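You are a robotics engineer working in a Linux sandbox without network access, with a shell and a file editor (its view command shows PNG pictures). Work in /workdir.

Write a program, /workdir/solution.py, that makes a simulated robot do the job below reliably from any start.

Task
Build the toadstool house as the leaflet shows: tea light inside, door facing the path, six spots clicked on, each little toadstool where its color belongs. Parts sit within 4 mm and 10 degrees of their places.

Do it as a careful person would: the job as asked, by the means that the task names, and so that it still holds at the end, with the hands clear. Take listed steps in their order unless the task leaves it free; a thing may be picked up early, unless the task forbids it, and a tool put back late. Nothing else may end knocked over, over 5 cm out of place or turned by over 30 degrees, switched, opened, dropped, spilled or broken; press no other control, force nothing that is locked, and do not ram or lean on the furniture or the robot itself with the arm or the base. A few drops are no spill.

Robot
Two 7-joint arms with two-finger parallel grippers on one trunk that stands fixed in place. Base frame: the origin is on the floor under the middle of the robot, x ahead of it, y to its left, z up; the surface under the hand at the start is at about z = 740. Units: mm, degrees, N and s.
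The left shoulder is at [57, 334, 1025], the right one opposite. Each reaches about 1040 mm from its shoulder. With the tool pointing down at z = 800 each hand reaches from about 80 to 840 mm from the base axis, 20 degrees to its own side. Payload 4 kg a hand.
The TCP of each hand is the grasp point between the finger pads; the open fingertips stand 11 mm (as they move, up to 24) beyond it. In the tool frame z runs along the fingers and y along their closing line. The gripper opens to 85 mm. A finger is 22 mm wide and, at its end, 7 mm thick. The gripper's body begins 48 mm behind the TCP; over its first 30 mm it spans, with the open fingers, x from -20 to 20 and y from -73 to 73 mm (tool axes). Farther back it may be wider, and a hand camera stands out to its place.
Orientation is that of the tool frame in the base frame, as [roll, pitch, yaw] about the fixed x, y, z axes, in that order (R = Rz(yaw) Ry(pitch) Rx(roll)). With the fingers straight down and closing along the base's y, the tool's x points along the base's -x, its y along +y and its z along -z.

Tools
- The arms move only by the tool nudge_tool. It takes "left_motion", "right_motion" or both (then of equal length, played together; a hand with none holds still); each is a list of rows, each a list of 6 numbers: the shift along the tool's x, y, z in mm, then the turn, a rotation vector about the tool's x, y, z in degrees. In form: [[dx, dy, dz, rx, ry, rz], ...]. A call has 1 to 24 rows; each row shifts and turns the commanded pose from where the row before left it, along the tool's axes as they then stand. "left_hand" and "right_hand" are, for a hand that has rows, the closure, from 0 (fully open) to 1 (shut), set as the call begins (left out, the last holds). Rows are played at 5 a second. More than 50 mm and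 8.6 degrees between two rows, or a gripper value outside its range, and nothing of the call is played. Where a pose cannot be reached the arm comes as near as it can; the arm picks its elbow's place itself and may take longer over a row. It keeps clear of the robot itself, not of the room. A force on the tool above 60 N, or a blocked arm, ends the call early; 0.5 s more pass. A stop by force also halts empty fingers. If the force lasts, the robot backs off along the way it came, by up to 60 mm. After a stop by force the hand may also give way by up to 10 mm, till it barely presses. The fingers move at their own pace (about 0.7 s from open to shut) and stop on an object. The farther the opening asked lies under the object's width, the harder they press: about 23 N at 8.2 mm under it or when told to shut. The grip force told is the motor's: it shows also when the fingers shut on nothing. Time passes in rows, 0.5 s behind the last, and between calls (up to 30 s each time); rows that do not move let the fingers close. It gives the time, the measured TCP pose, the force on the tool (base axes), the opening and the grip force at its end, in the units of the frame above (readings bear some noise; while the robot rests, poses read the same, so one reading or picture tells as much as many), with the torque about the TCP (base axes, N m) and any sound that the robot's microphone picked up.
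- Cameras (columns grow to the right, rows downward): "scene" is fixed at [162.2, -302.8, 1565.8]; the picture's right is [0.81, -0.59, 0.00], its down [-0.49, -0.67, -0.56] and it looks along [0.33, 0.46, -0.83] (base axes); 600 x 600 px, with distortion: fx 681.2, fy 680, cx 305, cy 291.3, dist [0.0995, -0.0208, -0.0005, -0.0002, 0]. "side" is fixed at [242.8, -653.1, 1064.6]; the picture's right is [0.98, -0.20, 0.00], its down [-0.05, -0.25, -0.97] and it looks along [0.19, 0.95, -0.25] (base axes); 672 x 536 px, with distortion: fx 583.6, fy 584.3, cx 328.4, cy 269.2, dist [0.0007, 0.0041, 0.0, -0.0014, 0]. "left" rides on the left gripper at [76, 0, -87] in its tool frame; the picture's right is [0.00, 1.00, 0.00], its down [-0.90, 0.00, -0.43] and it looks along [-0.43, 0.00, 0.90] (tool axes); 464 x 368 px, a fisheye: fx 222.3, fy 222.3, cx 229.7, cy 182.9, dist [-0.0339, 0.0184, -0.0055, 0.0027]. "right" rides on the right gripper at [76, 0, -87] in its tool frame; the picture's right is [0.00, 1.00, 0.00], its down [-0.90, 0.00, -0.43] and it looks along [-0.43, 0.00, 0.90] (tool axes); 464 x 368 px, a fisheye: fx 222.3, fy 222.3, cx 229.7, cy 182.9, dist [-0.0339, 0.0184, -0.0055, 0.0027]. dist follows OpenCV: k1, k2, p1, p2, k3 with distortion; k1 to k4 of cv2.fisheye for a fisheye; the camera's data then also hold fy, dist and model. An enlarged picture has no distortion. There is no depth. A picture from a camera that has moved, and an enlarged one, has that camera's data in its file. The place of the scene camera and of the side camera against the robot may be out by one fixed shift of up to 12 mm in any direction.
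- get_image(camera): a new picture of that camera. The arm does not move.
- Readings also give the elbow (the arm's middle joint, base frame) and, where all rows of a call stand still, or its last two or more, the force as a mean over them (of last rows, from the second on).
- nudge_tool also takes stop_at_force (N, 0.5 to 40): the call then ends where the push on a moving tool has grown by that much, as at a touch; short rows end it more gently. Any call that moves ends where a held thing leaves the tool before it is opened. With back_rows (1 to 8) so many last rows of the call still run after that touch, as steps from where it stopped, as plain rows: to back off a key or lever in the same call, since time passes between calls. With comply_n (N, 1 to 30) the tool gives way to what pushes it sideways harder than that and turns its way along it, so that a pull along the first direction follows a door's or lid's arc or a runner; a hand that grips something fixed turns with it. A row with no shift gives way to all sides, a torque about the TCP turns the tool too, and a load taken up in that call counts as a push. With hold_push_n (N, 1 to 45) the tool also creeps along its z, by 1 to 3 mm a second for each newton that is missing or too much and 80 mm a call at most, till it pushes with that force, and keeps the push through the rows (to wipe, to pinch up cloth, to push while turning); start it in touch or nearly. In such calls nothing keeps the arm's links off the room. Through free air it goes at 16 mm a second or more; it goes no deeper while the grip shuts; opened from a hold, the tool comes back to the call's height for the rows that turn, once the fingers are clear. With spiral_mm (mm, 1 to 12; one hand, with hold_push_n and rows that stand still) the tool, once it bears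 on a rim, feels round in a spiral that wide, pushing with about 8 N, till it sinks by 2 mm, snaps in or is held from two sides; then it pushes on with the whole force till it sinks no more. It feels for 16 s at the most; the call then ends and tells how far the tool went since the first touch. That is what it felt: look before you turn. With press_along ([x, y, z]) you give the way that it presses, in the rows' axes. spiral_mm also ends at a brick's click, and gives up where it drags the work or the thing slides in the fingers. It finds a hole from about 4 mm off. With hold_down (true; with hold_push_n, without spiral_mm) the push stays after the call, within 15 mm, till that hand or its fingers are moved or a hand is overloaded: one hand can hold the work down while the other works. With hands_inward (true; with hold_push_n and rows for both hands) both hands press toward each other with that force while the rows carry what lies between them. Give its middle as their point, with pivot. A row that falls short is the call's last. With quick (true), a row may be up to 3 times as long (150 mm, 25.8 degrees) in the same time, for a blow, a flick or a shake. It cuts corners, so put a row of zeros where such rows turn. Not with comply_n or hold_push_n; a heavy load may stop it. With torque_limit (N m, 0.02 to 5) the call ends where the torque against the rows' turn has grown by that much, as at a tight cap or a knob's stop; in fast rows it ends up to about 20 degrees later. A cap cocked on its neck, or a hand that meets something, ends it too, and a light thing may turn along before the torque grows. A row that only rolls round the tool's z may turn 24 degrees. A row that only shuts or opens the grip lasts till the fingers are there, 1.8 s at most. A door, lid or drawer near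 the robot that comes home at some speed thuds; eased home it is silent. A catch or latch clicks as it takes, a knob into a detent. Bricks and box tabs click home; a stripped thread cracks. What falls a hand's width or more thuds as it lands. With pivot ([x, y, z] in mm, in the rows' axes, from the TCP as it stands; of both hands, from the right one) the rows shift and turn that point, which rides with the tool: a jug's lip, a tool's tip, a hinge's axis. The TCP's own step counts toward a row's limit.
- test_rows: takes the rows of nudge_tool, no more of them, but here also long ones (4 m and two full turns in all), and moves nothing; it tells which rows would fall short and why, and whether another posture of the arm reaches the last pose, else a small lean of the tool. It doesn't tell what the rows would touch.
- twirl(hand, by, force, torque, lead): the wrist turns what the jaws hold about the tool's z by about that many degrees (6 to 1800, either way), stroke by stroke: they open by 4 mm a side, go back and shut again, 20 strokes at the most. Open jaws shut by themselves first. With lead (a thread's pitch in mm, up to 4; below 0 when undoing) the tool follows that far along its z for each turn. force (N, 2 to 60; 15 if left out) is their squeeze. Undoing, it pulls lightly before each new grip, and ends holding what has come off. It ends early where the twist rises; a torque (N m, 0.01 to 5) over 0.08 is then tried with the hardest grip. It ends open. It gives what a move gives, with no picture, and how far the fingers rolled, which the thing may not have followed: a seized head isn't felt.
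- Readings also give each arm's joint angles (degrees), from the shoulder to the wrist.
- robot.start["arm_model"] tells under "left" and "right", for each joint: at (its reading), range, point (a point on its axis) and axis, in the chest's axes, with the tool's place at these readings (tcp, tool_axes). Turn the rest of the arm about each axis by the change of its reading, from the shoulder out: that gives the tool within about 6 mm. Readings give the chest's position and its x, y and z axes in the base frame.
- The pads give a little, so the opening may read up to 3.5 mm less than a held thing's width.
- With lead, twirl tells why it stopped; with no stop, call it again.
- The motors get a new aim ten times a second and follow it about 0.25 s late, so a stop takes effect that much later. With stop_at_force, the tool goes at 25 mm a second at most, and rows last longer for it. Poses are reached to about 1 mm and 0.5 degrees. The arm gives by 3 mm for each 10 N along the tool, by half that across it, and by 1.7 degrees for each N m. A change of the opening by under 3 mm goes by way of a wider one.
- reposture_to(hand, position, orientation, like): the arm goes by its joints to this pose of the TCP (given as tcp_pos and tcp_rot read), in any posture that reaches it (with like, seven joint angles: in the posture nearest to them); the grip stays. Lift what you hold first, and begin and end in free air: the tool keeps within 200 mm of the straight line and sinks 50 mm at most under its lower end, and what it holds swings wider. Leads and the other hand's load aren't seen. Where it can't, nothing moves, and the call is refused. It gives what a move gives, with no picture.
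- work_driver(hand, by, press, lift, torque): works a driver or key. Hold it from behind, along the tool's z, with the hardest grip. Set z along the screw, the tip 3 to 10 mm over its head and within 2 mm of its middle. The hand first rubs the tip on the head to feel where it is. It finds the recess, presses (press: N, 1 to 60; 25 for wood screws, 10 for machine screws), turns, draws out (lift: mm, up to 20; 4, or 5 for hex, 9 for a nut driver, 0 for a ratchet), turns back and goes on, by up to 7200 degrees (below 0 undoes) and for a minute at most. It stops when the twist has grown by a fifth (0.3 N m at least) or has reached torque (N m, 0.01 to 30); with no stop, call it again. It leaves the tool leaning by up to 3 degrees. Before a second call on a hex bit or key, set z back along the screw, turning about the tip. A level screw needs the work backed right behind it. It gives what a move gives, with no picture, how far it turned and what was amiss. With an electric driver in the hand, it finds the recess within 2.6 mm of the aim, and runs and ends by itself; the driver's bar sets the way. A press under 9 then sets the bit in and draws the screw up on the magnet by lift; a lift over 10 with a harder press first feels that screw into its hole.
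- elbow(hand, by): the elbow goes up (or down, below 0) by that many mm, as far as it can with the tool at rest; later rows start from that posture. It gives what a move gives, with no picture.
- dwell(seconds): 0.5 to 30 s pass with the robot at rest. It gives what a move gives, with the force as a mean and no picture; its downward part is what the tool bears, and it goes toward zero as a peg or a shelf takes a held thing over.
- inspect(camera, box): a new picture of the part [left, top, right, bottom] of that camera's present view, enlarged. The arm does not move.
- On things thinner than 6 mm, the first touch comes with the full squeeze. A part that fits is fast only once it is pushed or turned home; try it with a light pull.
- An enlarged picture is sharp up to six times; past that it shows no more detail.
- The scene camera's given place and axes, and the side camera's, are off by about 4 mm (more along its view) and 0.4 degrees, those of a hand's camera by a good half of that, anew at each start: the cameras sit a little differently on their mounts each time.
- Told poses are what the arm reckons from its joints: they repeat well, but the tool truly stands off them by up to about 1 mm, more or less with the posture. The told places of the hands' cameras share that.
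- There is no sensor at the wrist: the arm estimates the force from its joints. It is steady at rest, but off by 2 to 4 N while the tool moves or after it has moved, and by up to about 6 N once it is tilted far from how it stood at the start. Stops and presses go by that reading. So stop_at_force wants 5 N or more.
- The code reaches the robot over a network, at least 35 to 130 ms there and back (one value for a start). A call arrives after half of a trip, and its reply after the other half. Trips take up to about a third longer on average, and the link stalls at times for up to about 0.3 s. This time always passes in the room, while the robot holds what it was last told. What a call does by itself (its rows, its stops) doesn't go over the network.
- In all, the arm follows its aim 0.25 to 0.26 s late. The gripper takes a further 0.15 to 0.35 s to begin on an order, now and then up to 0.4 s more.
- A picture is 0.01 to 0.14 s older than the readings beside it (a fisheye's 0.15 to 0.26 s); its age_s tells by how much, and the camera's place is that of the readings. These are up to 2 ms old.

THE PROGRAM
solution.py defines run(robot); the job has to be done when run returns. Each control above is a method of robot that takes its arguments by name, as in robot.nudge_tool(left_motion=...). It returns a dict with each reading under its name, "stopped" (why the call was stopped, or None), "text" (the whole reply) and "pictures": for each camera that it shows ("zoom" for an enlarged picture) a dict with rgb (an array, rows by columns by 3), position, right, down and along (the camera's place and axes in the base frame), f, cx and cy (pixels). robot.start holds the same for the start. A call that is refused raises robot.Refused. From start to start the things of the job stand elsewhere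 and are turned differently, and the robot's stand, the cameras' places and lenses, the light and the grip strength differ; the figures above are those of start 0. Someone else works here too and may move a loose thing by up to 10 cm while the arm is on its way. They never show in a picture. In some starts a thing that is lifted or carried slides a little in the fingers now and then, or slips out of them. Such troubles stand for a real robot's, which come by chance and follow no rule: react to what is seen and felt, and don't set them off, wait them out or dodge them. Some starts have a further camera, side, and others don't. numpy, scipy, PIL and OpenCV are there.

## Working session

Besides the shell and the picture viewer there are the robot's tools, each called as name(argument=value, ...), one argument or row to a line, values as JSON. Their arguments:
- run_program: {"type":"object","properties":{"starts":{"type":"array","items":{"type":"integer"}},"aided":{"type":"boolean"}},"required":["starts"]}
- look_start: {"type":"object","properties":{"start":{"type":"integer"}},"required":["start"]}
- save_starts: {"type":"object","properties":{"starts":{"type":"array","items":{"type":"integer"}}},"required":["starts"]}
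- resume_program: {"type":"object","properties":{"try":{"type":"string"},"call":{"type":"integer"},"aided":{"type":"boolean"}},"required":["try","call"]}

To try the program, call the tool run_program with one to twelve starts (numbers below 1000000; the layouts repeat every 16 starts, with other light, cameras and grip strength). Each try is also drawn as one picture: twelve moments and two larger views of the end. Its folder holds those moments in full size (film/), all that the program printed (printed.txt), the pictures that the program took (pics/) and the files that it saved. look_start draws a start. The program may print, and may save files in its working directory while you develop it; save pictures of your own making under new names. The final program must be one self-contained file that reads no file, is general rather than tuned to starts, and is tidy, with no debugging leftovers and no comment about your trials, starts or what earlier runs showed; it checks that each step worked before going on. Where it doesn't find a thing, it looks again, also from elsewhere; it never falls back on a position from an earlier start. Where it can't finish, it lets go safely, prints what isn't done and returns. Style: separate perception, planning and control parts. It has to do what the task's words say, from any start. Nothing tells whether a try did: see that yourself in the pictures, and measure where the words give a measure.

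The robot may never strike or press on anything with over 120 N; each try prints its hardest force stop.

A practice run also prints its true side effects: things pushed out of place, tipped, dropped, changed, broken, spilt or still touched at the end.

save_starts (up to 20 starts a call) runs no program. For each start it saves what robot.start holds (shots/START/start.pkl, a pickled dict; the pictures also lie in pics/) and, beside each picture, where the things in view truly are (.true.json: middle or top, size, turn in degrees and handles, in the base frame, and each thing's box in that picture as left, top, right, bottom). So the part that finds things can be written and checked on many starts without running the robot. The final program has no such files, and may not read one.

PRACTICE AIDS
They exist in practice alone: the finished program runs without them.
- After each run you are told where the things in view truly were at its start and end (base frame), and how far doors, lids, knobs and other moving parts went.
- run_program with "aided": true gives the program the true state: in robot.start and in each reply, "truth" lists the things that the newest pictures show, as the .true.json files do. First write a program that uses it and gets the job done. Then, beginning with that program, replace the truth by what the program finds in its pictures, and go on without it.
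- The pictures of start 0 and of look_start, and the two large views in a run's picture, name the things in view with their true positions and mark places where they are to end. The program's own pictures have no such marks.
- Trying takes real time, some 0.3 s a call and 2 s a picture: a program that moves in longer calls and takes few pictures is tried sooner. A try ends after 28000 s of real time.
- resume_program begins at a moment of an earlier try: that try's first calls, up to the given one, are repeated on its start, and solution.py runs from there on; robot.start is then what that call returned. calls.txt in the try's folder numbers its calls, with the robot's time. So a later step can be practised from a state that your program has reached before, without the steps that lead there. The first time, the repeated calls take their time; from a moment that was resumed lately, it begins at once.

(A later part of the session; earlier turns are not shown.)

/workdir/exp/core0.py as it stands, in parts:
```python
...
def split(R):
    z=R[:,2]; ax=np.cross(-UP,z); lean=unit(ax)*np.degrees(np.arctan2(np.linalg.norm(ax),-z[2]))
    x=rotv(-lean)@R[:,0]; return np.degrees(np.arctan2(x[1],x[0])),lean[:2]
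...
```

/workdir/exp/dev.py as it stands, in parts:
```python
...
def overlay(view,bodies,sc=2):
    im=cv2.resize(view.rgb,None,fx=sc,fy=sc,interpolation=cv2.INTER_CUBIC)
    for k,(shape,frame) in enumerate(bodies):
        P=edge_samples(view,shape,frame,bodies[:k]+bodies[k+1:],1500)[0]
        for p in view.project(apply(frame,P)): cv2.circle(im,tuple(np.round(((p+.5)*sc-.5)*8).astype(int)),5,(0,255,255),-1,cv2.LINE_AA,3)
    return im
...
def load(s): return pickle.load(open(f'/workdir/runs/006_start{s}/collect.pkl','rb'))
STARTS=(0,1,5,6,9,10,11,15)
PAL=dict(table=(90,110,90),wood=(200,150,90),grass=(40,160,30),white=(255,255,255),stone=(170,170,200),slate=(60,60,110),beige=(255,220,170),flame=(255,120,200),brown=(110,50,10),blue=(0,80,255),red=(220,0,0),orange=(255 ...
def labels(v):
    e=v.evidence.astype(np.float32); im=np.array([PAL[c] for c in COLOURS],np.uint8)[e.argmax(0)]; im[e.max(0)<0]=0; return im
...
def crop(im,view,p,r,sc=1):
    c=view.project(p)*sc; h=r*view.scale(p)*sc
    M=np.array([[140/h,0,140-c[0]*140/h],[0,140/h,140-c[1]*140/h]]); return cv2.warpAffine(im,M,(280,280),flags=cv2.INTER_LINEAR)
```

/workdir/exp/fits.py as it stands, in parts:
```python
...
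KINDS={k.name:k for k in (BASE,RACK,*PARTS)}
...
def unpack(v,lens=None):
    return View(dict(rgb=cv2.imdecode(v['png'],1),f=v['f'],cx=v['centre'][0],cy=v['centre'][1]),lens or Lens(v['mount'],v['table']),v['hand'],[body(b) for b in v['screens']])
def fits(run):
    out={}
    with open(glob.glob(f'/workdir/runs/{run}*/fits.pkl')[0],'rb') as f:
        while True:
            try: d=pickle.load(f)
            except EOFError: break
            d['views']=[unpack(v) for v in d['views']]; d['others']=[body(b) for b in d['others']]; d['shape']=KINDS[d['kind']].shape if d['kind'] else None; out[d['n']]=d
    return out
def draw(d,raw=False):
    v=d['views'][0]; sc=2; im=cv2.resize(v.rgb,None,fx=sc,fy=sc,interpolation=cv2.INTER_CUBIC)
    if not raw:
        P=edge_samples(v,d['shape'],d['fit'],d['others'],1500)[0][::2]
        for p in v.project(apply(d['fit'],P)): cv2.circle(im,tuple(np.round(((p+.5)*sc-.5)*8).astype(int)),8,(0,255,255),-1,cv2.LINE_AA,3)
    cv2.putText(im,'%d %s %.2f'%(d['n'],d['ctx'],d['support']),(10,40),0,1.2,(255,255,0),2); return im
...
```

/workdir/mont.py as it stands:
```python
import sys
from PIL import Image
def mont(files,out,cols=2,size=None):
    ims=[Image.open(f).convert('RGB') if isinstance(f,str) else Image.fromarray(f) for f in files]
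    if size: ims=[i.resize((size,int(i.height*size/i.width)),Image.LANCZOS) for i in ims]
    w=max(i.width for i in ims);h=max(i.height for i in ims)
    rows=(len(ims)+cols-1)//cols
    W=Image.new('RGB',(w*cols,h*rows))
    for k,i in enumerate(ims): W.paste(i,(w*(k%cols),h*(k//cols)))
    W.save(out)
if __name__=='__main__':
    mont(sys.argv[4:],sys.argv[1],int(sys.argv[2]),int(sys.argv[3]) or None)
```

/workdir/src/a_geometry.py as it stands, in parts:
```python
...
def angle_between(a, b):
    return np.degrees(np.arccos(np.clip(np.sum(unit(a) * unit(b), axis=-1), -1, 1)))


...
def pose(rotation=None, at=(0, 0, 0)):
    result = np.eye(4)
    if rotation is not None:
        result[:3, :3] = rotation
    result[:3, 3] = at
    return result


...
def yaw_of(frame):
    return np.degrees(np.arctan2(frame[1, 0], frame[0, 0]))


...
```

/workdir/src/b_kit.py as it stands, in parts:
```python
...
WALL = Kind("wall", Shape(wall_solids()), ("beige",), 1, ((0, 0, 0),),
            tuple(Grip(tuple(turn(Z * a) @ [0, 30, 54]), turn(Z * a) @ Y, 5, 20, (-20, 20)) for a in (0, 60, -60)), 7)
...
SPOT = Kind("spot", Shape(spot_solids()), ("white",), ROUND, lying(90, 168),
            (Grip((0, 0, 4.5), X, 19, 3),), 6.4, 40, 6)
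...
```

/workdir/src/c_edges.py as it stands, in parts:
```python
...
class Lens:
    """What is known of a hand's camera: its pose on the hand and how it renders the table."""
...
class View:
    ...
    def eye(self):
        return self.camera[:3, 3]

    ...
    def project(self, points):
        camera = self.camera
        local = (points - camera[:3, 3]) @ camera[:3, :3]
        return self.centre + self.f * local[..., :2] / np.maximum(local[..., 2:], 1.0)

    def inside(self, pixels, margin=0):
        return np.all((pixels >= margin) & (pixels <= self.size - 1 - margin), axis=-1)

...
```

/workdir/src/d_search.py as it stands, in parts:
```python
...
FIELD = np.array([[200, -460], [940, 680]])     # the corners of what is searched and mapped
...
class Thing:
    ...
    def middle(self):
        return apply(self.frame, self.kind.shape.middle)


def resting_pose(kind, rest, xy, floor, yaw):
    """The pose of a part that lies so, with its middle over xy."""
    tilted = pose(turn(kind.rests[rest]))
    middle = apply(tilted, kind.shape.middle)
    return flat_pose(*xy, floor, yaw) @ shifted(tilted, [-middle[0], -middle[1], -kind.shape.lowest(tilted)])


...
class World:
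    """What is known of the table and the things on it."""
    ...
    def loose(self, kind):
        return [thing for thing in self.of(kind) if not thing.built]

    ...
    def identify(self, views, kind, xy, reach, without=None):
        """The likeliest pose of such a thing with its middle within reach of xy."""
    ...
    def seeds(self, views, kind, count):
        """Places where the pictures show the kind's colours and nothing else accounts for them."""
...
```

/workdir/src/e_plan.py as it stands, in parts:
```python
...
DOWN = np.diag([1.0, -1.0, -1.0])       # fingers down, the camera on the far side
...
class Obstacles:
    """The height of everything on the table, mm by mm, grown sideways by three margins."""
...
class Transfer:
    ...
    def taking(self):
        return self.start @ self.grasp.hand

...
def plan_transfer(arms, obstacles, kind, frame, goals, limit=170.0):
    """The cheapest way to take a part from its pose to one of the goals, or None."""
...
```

View /workdir/runs/012_start4/film.png

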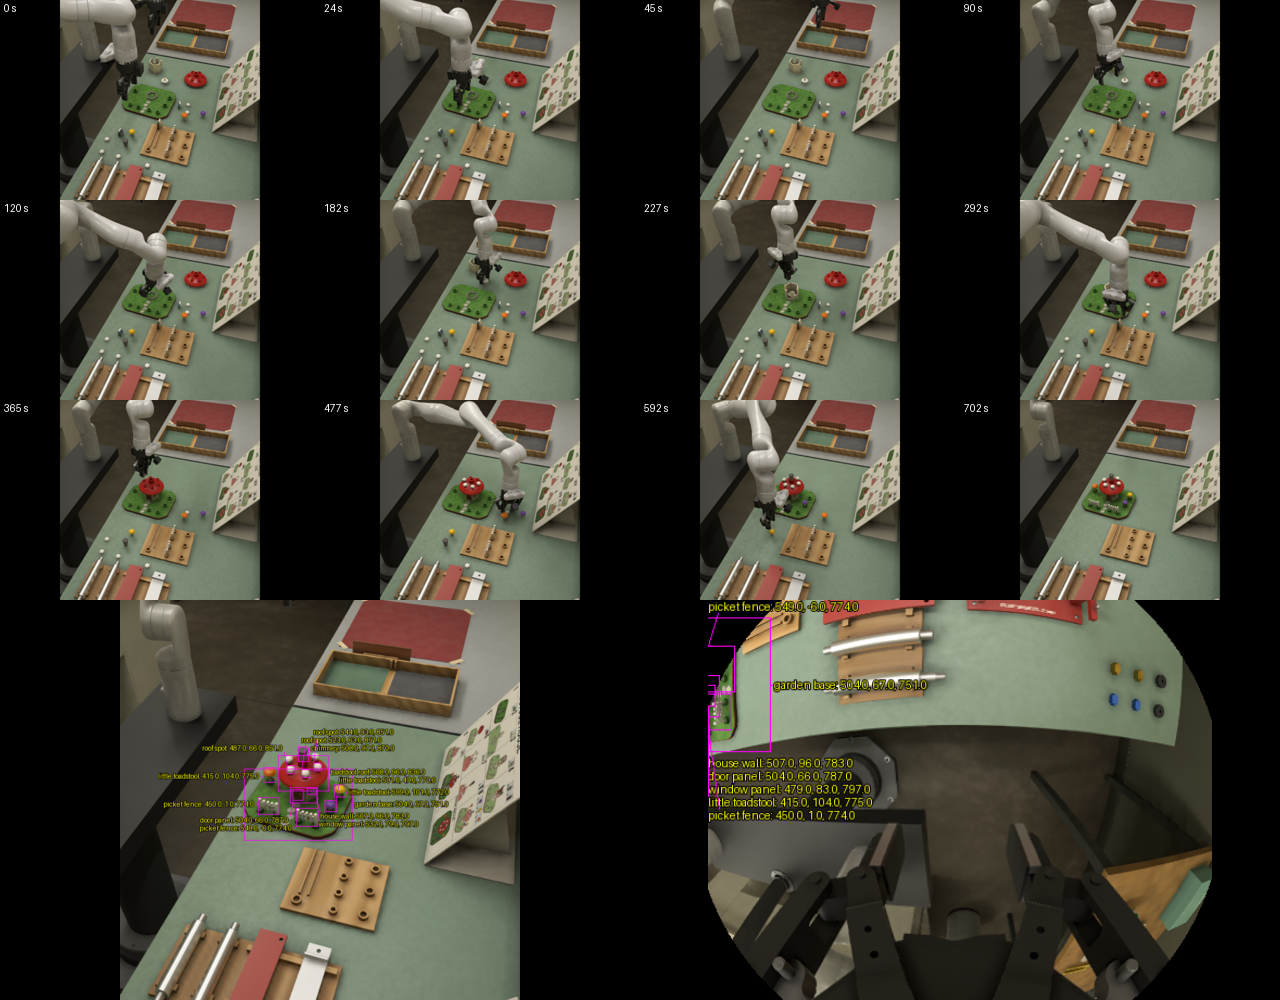

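```bash
cd /workdir && echo ---10; grep -n -B6 -A3 thud runs/012_start10/log.txt | cut -c1-250; grep parts runs/012_start10/log.txt | cut -c1-600; echo ---8; grep -B8 -A2 "PRESS False" runs/012_start8/log.txt | cut -c1-220;  grep parts runs/012_start8/log.txt | cut -c1-600; echo ---9;  grep -B8 -A12 "PRESS False" runs/012_start9/log.txt | cut -c1-220; grep parts runs/012_start9/log.txt | cut -c1-600
```

```text
---10
204- 807 c218       left [ 0.4  -0.04  4.75] 0.19
205- 807 c218    PRESS True [ 0.4  -0.04 -0.15] 
206- 810 c219    l 4 {'left_hand': 0.63} [527.2 103.9 872.2] w 31.2 F [ 0.1 -0.3  1.9] chain [ 0.   0.  -0.1] [ 0. -0. -0.]
207- 814 c220    l 6 {} [527.8 104.  932.6] w 31.2 F [ 0.  -0.1 -0.4] chain [0.6 0.1 0.3] [-0.  -0.1 -0. ]
208- 816 c221    fit40 seated roof sup 0.91 n 359 [ 0.14 -0.25  0.05] [0.07 0.22 0.03]
209- 816 c221 STEP 6 spot
210: 822 c223    l 12 {'left_hand': 0.59} [ 386.2 -115.3  824.7] w 34.4 F [ 2.5 -0.5  0.7] heard: thud chain [ 0.4 -0.4 -1. ] [ 0.   0.2 -0.1]
211- 826 c224    fit41 locate spot True q 0.98 rest 0 [ 385.75 -114.42  745.94] [-0.46  0.52  0.01] 0.3
212- 827 c225 take spot left cost 7 (w19 g0 tilt 0/0 open 16/6) to [495.26 122.1  845.1 ]
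213- 829 c226    l 3 {'left_hand': 0.59} [ 385.7 -113.9  800.4] w 34.4 F [-0.5  1.  -0.3] chain [ 0.3  0.4 -0.6] [0.1 0.2 0.2]
 390 c72 parts [('rack', 0.82, 0, 549, -132), ('roof', 0.86, 0, 678, 335), ('wall', 0.83, 0, 522, 321), ('tea li', 0.76, 0, 425, 333), ('fence', 0.88, 0, 553, -87), ('fence', 0.85, 0, 566, -175), ('door', 0.79, 0, 479, -74), ('purple', 0.93, 0, 341, 4), ('yellow', 0.83, 2, 656, -75), ('orange', 0.86, 0, 398, -166), ('window', 0.91, 1, 689, -218), ('window', 0.84, 0, 646, 91), ('chimne', 0.95, 0, 733, 14), ('spot', 0.91, 0, 386, -114), ('spot', 0.91, 0, 525, -265), ('spot', 0.9, 0, 345, -180), ('spot', 0.9, 0, 746, 106), ('spot', 0.88, 0, 344, 184), ('spot', 0.87, 0, 344, -285)]
1406 c480 parts [('rack', 0.89, 0, 550, -133), ('fence', 0.87, 0, 553, -88), ('fence', 0.86, 0, 566, -174), ('orange', 0.9, 1, 382, -237)]
---8
 543 c144    fit22 load window sup 0.84 n 193 [1.32 0.27 0.36] [-0.06 -0.64  0.22]
 545 c145    fit23 anchor wall sup 0.80 n 353 [ 0.01  0.22 -0.42] [-0.    0.05  0.06]
 546 c146    l 2 {} [494.2 112.7 847.3] w 12.0 F [-0.1  0.   0.4] chain [-0.1  0.5 -0. ] [ 0.1 -0.4  0.1]
 552 c147    l 16 {'stop_at_force': 8.0} [493.9 112.8 811.5] w 12.0 F [ 0.6 -0.2  2.7] stopped: stopped in row 15 (left hand): TOUCH chain [0. 0. 0.] [ 0. -0.  0.]
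 552 c147       left [-0.28  0.67  7.56] 0.23
 557 c148    l 5 {'stop_at_force': 14} [495.4 111.8 811.4] w 12.0 F [-0.3  1.2  1.3] stopped: stopped in row 5 (left hand): TOUCH chain [0. 0. 0.] [-0. -0. -0.]
 557 c148       left [ 1.22 -0.33  9.26] 0.25
 561 c149    l 9 {'stop_at_force': 15} [494.  112.2 847.6] w 12.0 F [-1.2  0.5  1. ] chain [-0.2  0.1  0.4] [-0.   0.2  0.2]
 561 c149    PRESS False [-0.18  0.07 38.76] 
 562 c150    fit24 load window sup 0.85 n 193 [1.37 0.28 0.35] [-0.13 -0.51  0.18]
 564 c151    fit25 anchor wall sup 0.74 n 355 [-0.64 -0.5   0.01] [-0.   -0.01  0.52]
 366 c72 parts [('rack', 0.78, 0, 524, -140), ('roof', 0.85, 0, 527, 361), ('wall', 0.79, 0, 317, 20), ('tea li', 0.78, 0, 639, 206), ('fence', 0.85, 0, 535, -96), ('fence', 0.84, 0, 535, -183), ('door', 0.76, 0, 464, -70), ('purple', 0.9, 0, 377, -140), ('yellow', 0.74, 0, 411, -274), ('orange', 0.85, 0, 756, -163), ('window', 0.86, 0, 623, 36), ('window', 0.81, 0, 329, -82), ('chimne', 0.91, 0, 679, -178), ('spot', 0.97, 0, 614, -302), ('spot', 0.9, 0, 559, -279), ('spot', 0.89, 0, 338, -191), ('spot', 0.89, 0, 337, -274), ('spot', 0.89, 0, 292, -225), ('spot', 0.87, 0, 321, -126)]
 743 c203 parts [('rack', 0.86, 0, 525, -139), ('roof', 0.84, 0, 527, 361), ('fence', 0.83, 0, 535, -96), ('fence', 0.85, 0, 535, -184), ('purple', 0.89, 0, 377, -140), ('yellow', 0.74, 0, 411, -274), ('orange', 0.86, 0, 756, -163), ('chimne', 0.91, 0, 679, -178), ('spot', 0.97, 0, 614, -302), ('spot', 0.9, 0, 559, -279), ('spot', 0.89, 0, 338, -191), ('spot', 0.88, 0, 337, -275), ('spot', 0.9, 0, 292, -226), ('spot', 0.86, 0, 321, -126), ('door', 0.74, 0, 464, -70)]
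1209 c379 parts [('rack', 0.87, 0, 525, -140), ('fence', 0.83, 0, 535, -96), ('fence', 0.83, 0, 535, -183), ('purple', 0.91, 0, 377, -140), ('yellow', 0.73, 0, 411, -274), ('orange', 0.84, 0, 756, -163), ('chimne', 0.9, 0, 679, -178), ('spot', 0.97, 0, 614, -302)]
1293 c417 parts [('rack', 0.88, 0, 525, -140), ('fence', 0.85, 0, 535, -96), ('fence', 0.84, 0, 535, -184), ('purple', 0.9, 0, 377, -140), ('yellow', 0.74, 0, 411, -274), ('orange', 0.85, 0, 756, -163), ('chimne', 0.9, 0, 679, -178), ('spot', 0.97, 0, 614, -302)]
---9
1250 c392    fit85 load purple toadstool sup 0.88 n 150 [-0.02 -0.21  0.02] [0.03 0.09 0.01]
1251 c393    fit86 anchor garden base sup 0.83 n 196 [ 0.26 -0.34  0.31] [-0.02 -0.02 -0.  ]
1252 c394    l 1 {} [653.9 125.6 807.9] w 23.9 F [ 0.7  2.4 -0.8] chain [-1.  -0.1 -0.8] [-0.4 -0.2  0.2]
1254 c395    l 8 {'stop_at_force': 8.0} [653.8 125.5 801.7] w 23.9 F [ 0.5  2.4 -0.3] stopped: stopped in row 6 (left hand): TOUCH chain [0. 0. 0.] [ 0. -0.  0.]
1254 c395       left [-0.13 -0.48 13.92] 0.58
1257 c396    l 7 {'stop_at_force': 14} [654.3 125.1 801.9] w 23.9 F [ 0.4  2.7 -1.2] stopped: stopped in row 5 (left hand): TOUCH chain [0. 0. 0.] [ 0. -0.  0.]
1257 c396       left [ 0.37 -0.88 15.92] 0.34
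1259 c397    l 3 {'stop_at_force': 15} [653.3 125.7 807.3] w 23.9 F [ 1.7  1.3 -1.2] chain [-0.6 -0.3 -0.4] [0.1 0.2 0.1]
1259 c397    PRESS False [-0.63 -0.28 14.62] 
1260 c398    fit87 load purple toadstool sup 0.85 n 150 [-0.02 -0.2   0.02] [0.01 0.15 0.01]
1261 c399    fit88 anchor garden base sup 0.83 n 196 [ 0.01 -0.03  0.25] [-0.02 -0.02 -0.  ]
1262 c400    l 1 {} [653.2 125.7 807.1] w 23.9 F [ 1.5  1.4 -1.1] chain [-0.7 -0.2 -0.5] [0.2 0.1 0.1]
1264 c401    l 8 {'stop_at_force': 8.0} [653.5 126.9 800.4] w 23.9 F [ 1.1  2.7 -1.3] stopped: stopped in row 6 (left hand): TOUCH chain [0. 0. 0.] [-0. -0. -0.]
1264 c401       left [-0.45  0.95 12.68] 0.30
1267 c402    l 6 {'stop_at_force': 14} [654.  126.4 791.3] w 23.9 F [-1.8  5.5  6.3] chain [0.1 0.5 5.4] [-0.1 -0.3 -0.1]
1267 c402    PRESS True [ 0.05  0.45 -1.32] 
1271 c403    l 4 {'left_hand': 0.63} [653.9 126.4 791.4] w 31.7 F [ 1.3  3.8 -1.6] chain [-0.   0.5  5.5] [-0.  -0.4 -0. ]
1273 c404    l 6 {} [653.4 125.8 846.4] w 31.7 F [ 0.8  1.8 -1.9] chain [-0.5 -0.1  0.5] [-0.1 -0.3  0.1]
1274 c405    fit89 seated purple toadstool sup 1.00 n 186 [ 0.73 -2.27  2.23] [ 1.02  1.79 -0.06]
1274 c405 SETBACK the purple toadstool does not sit in its place
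1278 c406    l 19 {} [ 331.9  536.2 1048.8] w 31.7 F [ 1.4  1.1 -1.4] chain [ 0.9  1.6 -1.9] [-0.  -0.3 -0.4]
 390 c71 parts [('rack', 0.79, 0, 626, -39), ('roof', 0.88, 0, 633, 446), ('wall', 0.81, 0, 467, 363), ('tea li', 0.74, 0, 428, 469), ('fence', 0.83, 0, 635, 4), ('fence', 0.82, 0, 635, -84), ('door', 0.63, 0, 564, 29), ('purple', 0.94, 0, 759, -5), ('yellow', 0.77, 0, 422, 187), ('orange', 0.87, 0, 818, -106), ('window', 0.85, 0, 452, -142), ('window', 0.79, 1, 621, 77), ('chimne', 0.85, 0, 466, 56), ('spot', 0.93, 0, 595, -169), ('spot', 0.93, 0, 395, -137), ('spot', 0.9, 0, 479, -60), ('spot', 0.86, 0, 377, 109), ('spot', 0.8, 0, 412, 16), ('spot', 0.77, 0, 534, 144)]
 519 c114 parts [('rack', 0.87, 0, 625, -39), ('roof', 0.88, 0, 633, 446), ('wall', 0.83, 0, 468, 363), ('fence', 0.84, 0, 635, 4), ('fence', 0.84, 0, 635, -83), ('door', 0.61, 0, 564, 29), ('purple', 0.93, 0, 759, -5), ('yellow', 0.74, 0, 423, 187), ('orange', 0.87, 0, 818, -106), ('window', 0.85, 0, 452, -142), ('window', 0.81, 1, 622, 77), ('chimne', 0.88, 0, 466, 56), ('spot', 0.94, 0, 595, -169), ('spot', 0.82, 0, 395, -137), ('spot', 0.88, 0, 479, -59), ('spot', 0.9, 0, 377, 109), ('spot', 0.82, 0, 411, 16), ('spot', 0.77, 0, 534, 144), ('tea li', 0.79, 0, 503, 517)]
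1351 c443 parts [('rack', 0.87, 0, 625, -39), ('fence', 0.8, 0, 635, 4), ('fence', 0.83, 0, 635, -83), ('yellow', 0.8, 0, 422, 187), ('orange', 0.84, 0, 818, -106), ('purple', 0.77, 0, 660, 124)]
1603 c568 parts [('rack', 0.85, 0, 625, -39)]
1685 c606 parts [('rack', 0.85, 0, 625, -39), ('fence', 0.55, 1, 610, 46)]
```

```bash
cd /workdir && cat > exp/st.py <<'EOF'
exec(open('/workdir/exp/fits.py').read().split("if __name__")[0])
class FakeArm:
    def __init__(s,side,m,t):
        s.side=side; s.shoulder=np.array([57.,334. if side=='left' else -334.,1025.]); s.hand=s.aim=pose(DOWN,(330,1.6*s.shoulder[1],1050)); s.lens=Lens(m,t); s.parked=True; s.refused=[]; s.load=None; s.width=85
def state(run,n):
    s=pickle.load(open(glob.glob(f'/workdir/runs/{run}*/state{n}.pkl')[0],'rb')); W=World(740); W.clutter=s['clutter']
    W.things=[Thing(KINDS[n],*r) for n,*r in s['things']]
    return W,[FakeArm(side,a[0],a[1]) for side,a in zip(('left','right'),s['arms'])]
def sweep(run,n): return [unpack(v) for v in pickle.load(open(glob.glob(f'/workdir/runs/{run}*/sweep{n}.pkl')[0],'rb'))]
def hmap(W,path='/tmp/h.png'):
    o=Obstacles(W); im=cv2.applyColorMap(np.clip((o.layers[1]-739)*3,0,255).astype(np.uint8)[::-1,::-1].copy(),cv2.COLORMAP_TURBO); cv2.imwrite(path,im); return im[...,::-1]
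def near_views(V,p,n=4): return sorted([v for v in V if v.inside(v.project(p))],key=lambda v:np.abs(v.project(p)-v.size/2).max())[:n]
EOF
cat > /tmp/t.py <<'EOF'
exec(open('/workdir/exp/st.py').read())
W,A=state('012_start11',131); V=sweep('012_start11',131)
print([(t.kind.name,t.middle[:2].round()) for t in W.things])
print(W.seeds(V,WALL,12))
t=W.identify(V,WALL,np.array([399,346.]),14); print(t.quality,t.middle,yaw_of(t.frame))
p=np.array([399,346,770.]); vs=near_views(V,p)
ims=[crop(overlay(v,[t.body],1),v,p,70) for v in vs]+[crop(labels(v),v,p,70) for v in vs]
mont(ims,'/tmp/o.png',len(vs),280); hmap(W)
W,A=state('012_start8',417); im=hmap(W,'/tmp/h2.png')
mont([cv2.imread('/tmp/h.png')[...,::-1],im],'/tmp/h.png',2,700)
EOF
ls runs/012_start11 runs/012_start8 | grep -E "sweep|state(1[36]|41)" | tr '\n' ' '; OMP_NUM_THREADS=1 python3 /tmp/t.py
```

```text
state131.pkl state169.pkl sweep131.pkl sweep169.pkl sweep42.pkl state131.pkl state417.pkl sweep203.pkl sweep379.pkl sweep417.pkl sweep42.pkl [('garden base', array([596., 183.])), ('tea light', array([626., 184.])), ('rack', array([626., -41.])), ('roof', array([667., 438.])), ('fence', array([636., -85.])), ('fence', array([636.,   3.])), ('door', array([565.,  28.])), ('purple toadstool', array([408.,  45.])), ('yellow toadstool', array([600., -40.])), ('orange toadstool', array([448., -13.])), ('window', array([469., -93.])), ('window', array([379., 141.])), ('chimney', array([716.,  16.])), ('spot', array([ 749., -173.])), ('spot', array([768.,  -9.])), ('spot', array([ 677., -161.])), ('spot', array([427., 178.])), ('spot', array([437., 260.])), ('spot', array([ 488., -147.]))]
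[[ 438.  346.]
 [ 648.   36.]
 [ 622. -114.]
 [ 552.   46.]
 [ 554. -114.]]
0.7870260179745104 [398.96 346.52 771.09] 167.3162686722513Traceback (most recent call last):
  File "/tmp/t.py", line 7, in <module>
    ims=[crop(overlay(v,[t.body],1),v,p,70) for v in vs]+[crop(labels(v),v,p,70) for v in vs]
                                                               ~~~~~~^^^
  File "<string>", line 29, in labels
KeyError: 'pane'
```

View /tmp/o.png

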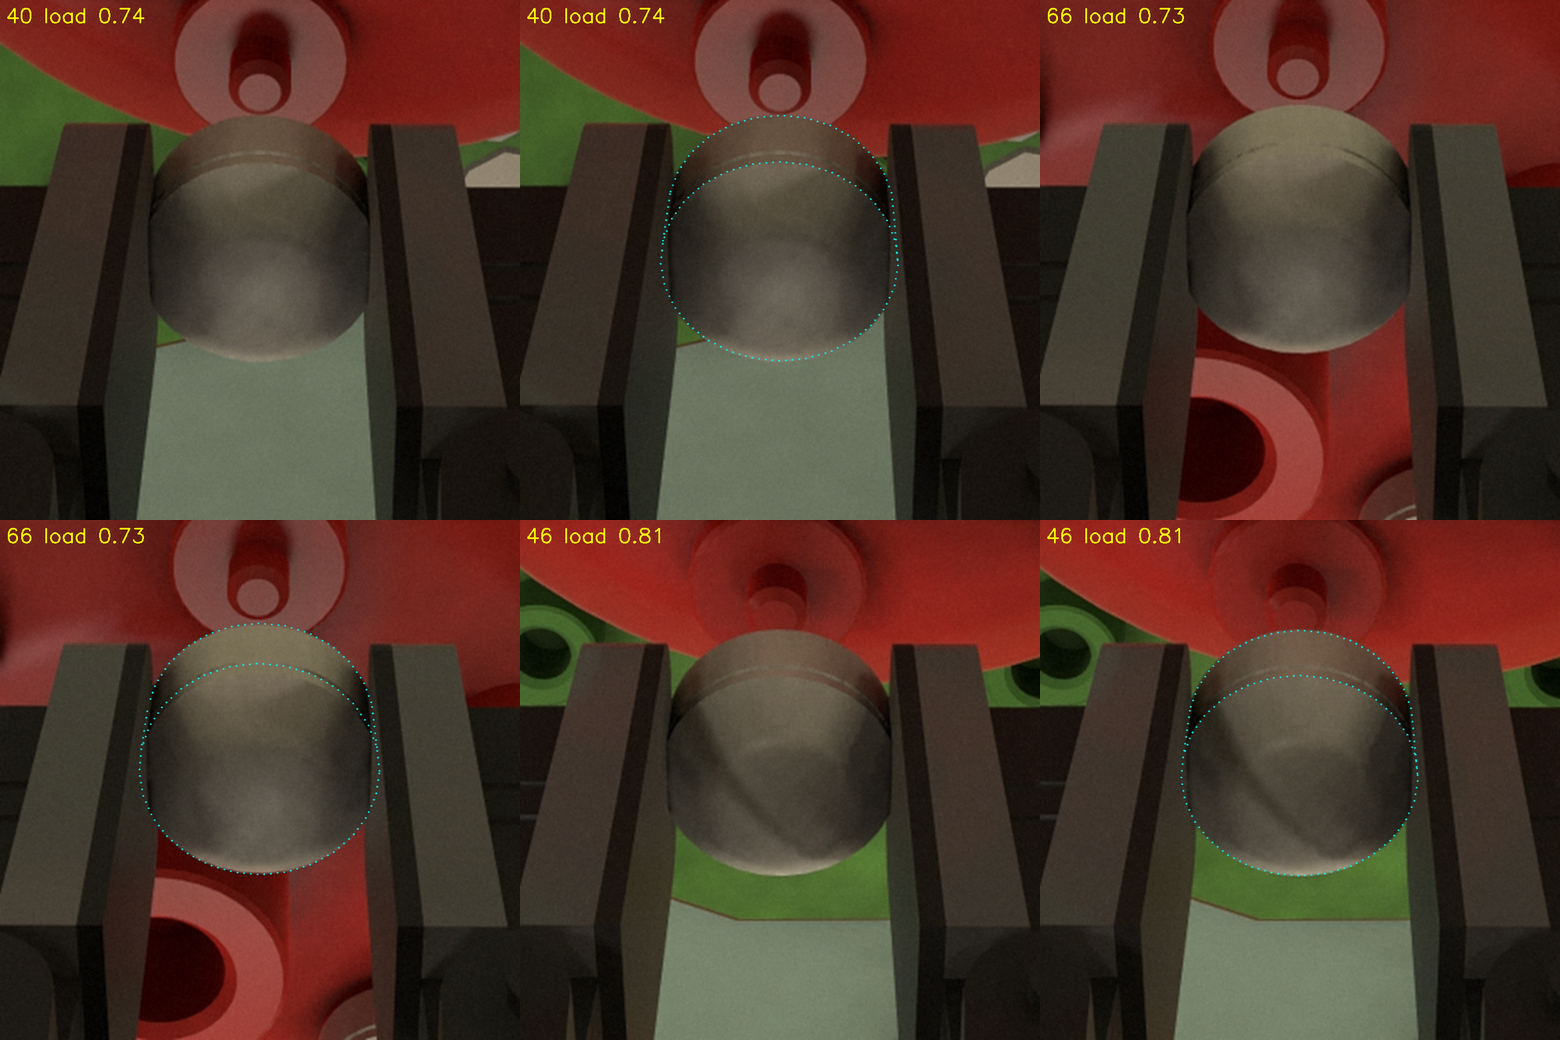

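View /tmp/h.png

```text
The path /tmp/h.png does not exist. Please provide a valid path.
```

```bash
cd /workdir && sed -i "s/flame=(255,120,200)/pane=(255,120,200)/" exp/dev.py && cat > /tmp/t.py <<'EOF'
exec(open('/workdir/exp/st.py').read())
W,A=state('012_start8',417); h=hmap(W,'/tmp/h2.png')
V=sweep('012_start8',417); p=np.array([614,-302,746.]); v=near_views(V,p)[0]
F=fits('012_start9'); 
V9=sweep('012_start9',606); p9=np.array([611,50,752.]); v9=near_views(V9,p9)[0]
mont([h,crop(v.rgb,v,p,90),crop(v9.rgb,v9,p9,70),draw(F[85]),draw(F[86]),draw(F[89])],'/tmp/o.png',3,480)
EOF
OMP_NUM_THREADS=1 python3 /tmp/t.py; grep -E "fit8[0-9] |take purple" runs/012_start9/log.txt | cut -c1-200
```

```text
1220 c374    fit80 anchor roof sup 0.84 n 105 [-0.01  0.04  0.17] [-0.   -0.01 -0.  ]
1230 c379    fit81 seated chimney sup 0.93 n 426 [-0.11 -0.31  1.16] [-0.11  0.23  0.1 ]
1236 c382    fit82 locate purple toadstool True q 0.97 rest 0 [757.64  -4.   758.16] [-1.77  1.4   0.15] 0.4
1236 c383 take purple toadstool left cost 30 (w25 g12 tilt 20/20 open 16/6) to [659.03 128.58 752.5 ]
1246 c389    fit83 anchor garden base sup 0.82 n 219 [-1.24 -0.3   0.27] [-0.02 -0.01 -0.06]
1247 c390    fit84 load purple toadstool sup 0.87 n 151 [-0.05 -0.2   0.02] [0.03 0.05 0.02]
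1250 c392    fit85 load purple toadstool sup 0.88 n 150 [-0.02 -0.21  0.02] [0.03 0.09 0.01]
1251 c393    fit86 anchor garden base sup 0.83 n 196 [ 0.26 -0.34  0.31] [-0.02 -0.02 -0.  ]
1260 c398    fit87 load purple toadstool sup 0.85 n 150 [-0.02 -0.2   0.02] [0.01 0.15 0.01]
1261 c399    fit88 anchor garden base sup 0.83 n 196 [ 0.01 -0.03  0.25] [-0.02 -0.02 -0.  ]
1274 c405    fit89 seated purple toadstool sup 1.00 n 186 [ 0.73 -2.27  2.23] [ 1.02  1.79 -0.06]
1362 c447 take purple toadstool left cost 8 (w25 g4 tilt 0/0 open 16/6) to [659.46 125.91 752.5 ]
```

View /tmp/o.png

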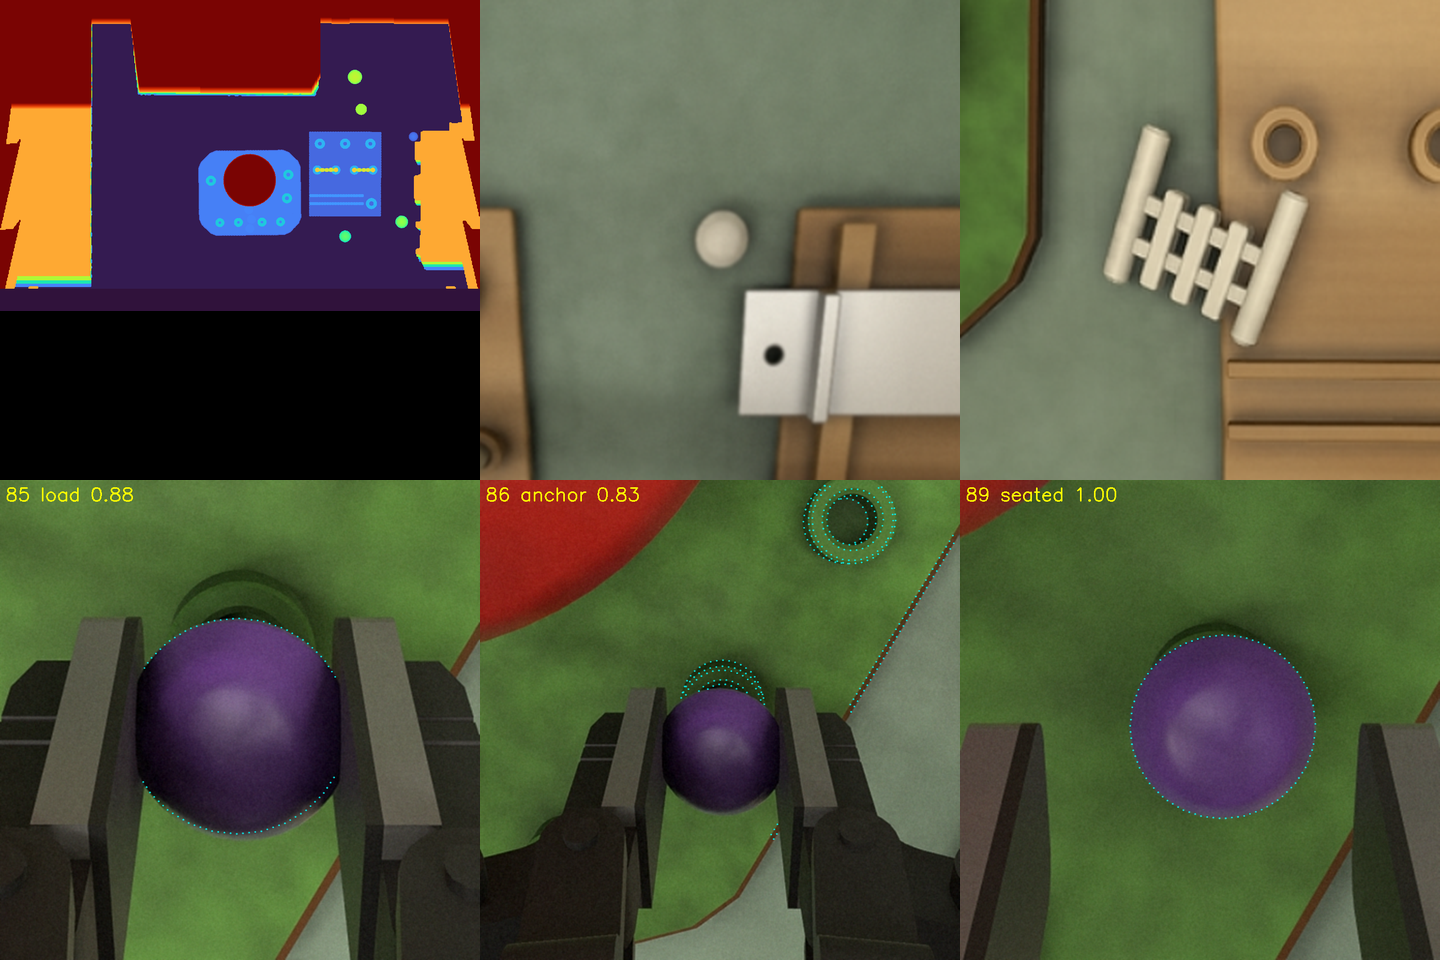

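```bash
cd /workdir && cat > /tmp/t.py <<'EOF'
exec(open('/workdir/exp/st.py').read())
W,A=state('012_start8',417); V=sweep('012_start8',417); p=np.array([614,-302,746.])
i,j=((p[:2]-FIELD[0])/2).astype(int)
for r in W.clutter[i+10:i-16:-1,j+6:j-16:-1]: print(''.join({0:'.',13:'1',28:'2',43:'3',58:'#'}.get(int(h),'?') for h in r))
vs=near_views(V,p,6); print([v.eye.round() for v in vs])
mont([crop(v.rgb,v,p,50) for v in vs]+[crop(labels(v),v,p,50) for v in vs],'/tmp/o.png',len(vs),280)
sp=W.loose(SPOT)[0]; o=Obstacles(W,sp); 
g=np.array([resting_pose(SPOT,0,(400,-100),740,y) for y in range(0,360,15)])
t=plan_transfer(A,o,SPOT,sp.frame,g,400); print(t and (t.cost,t.opening,angle_between(t.taking[:3,2],-Z)))
EOF
OMP_NUM_THREADS=1 python3 /tmp/t.py
```

```text
......................
......................
......................
......................
..................####
................######
................######
................######
................######
................######
................######
................######
................######
................######
................######
................######
...............#######
.........#############
.........#############
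.........#############
.........#############
.........#############
.........#############
.........#############
.........#############
.........#############
[array([ 626., -270., 1053.]), array([ 762., -276., 1059.])]
None
```

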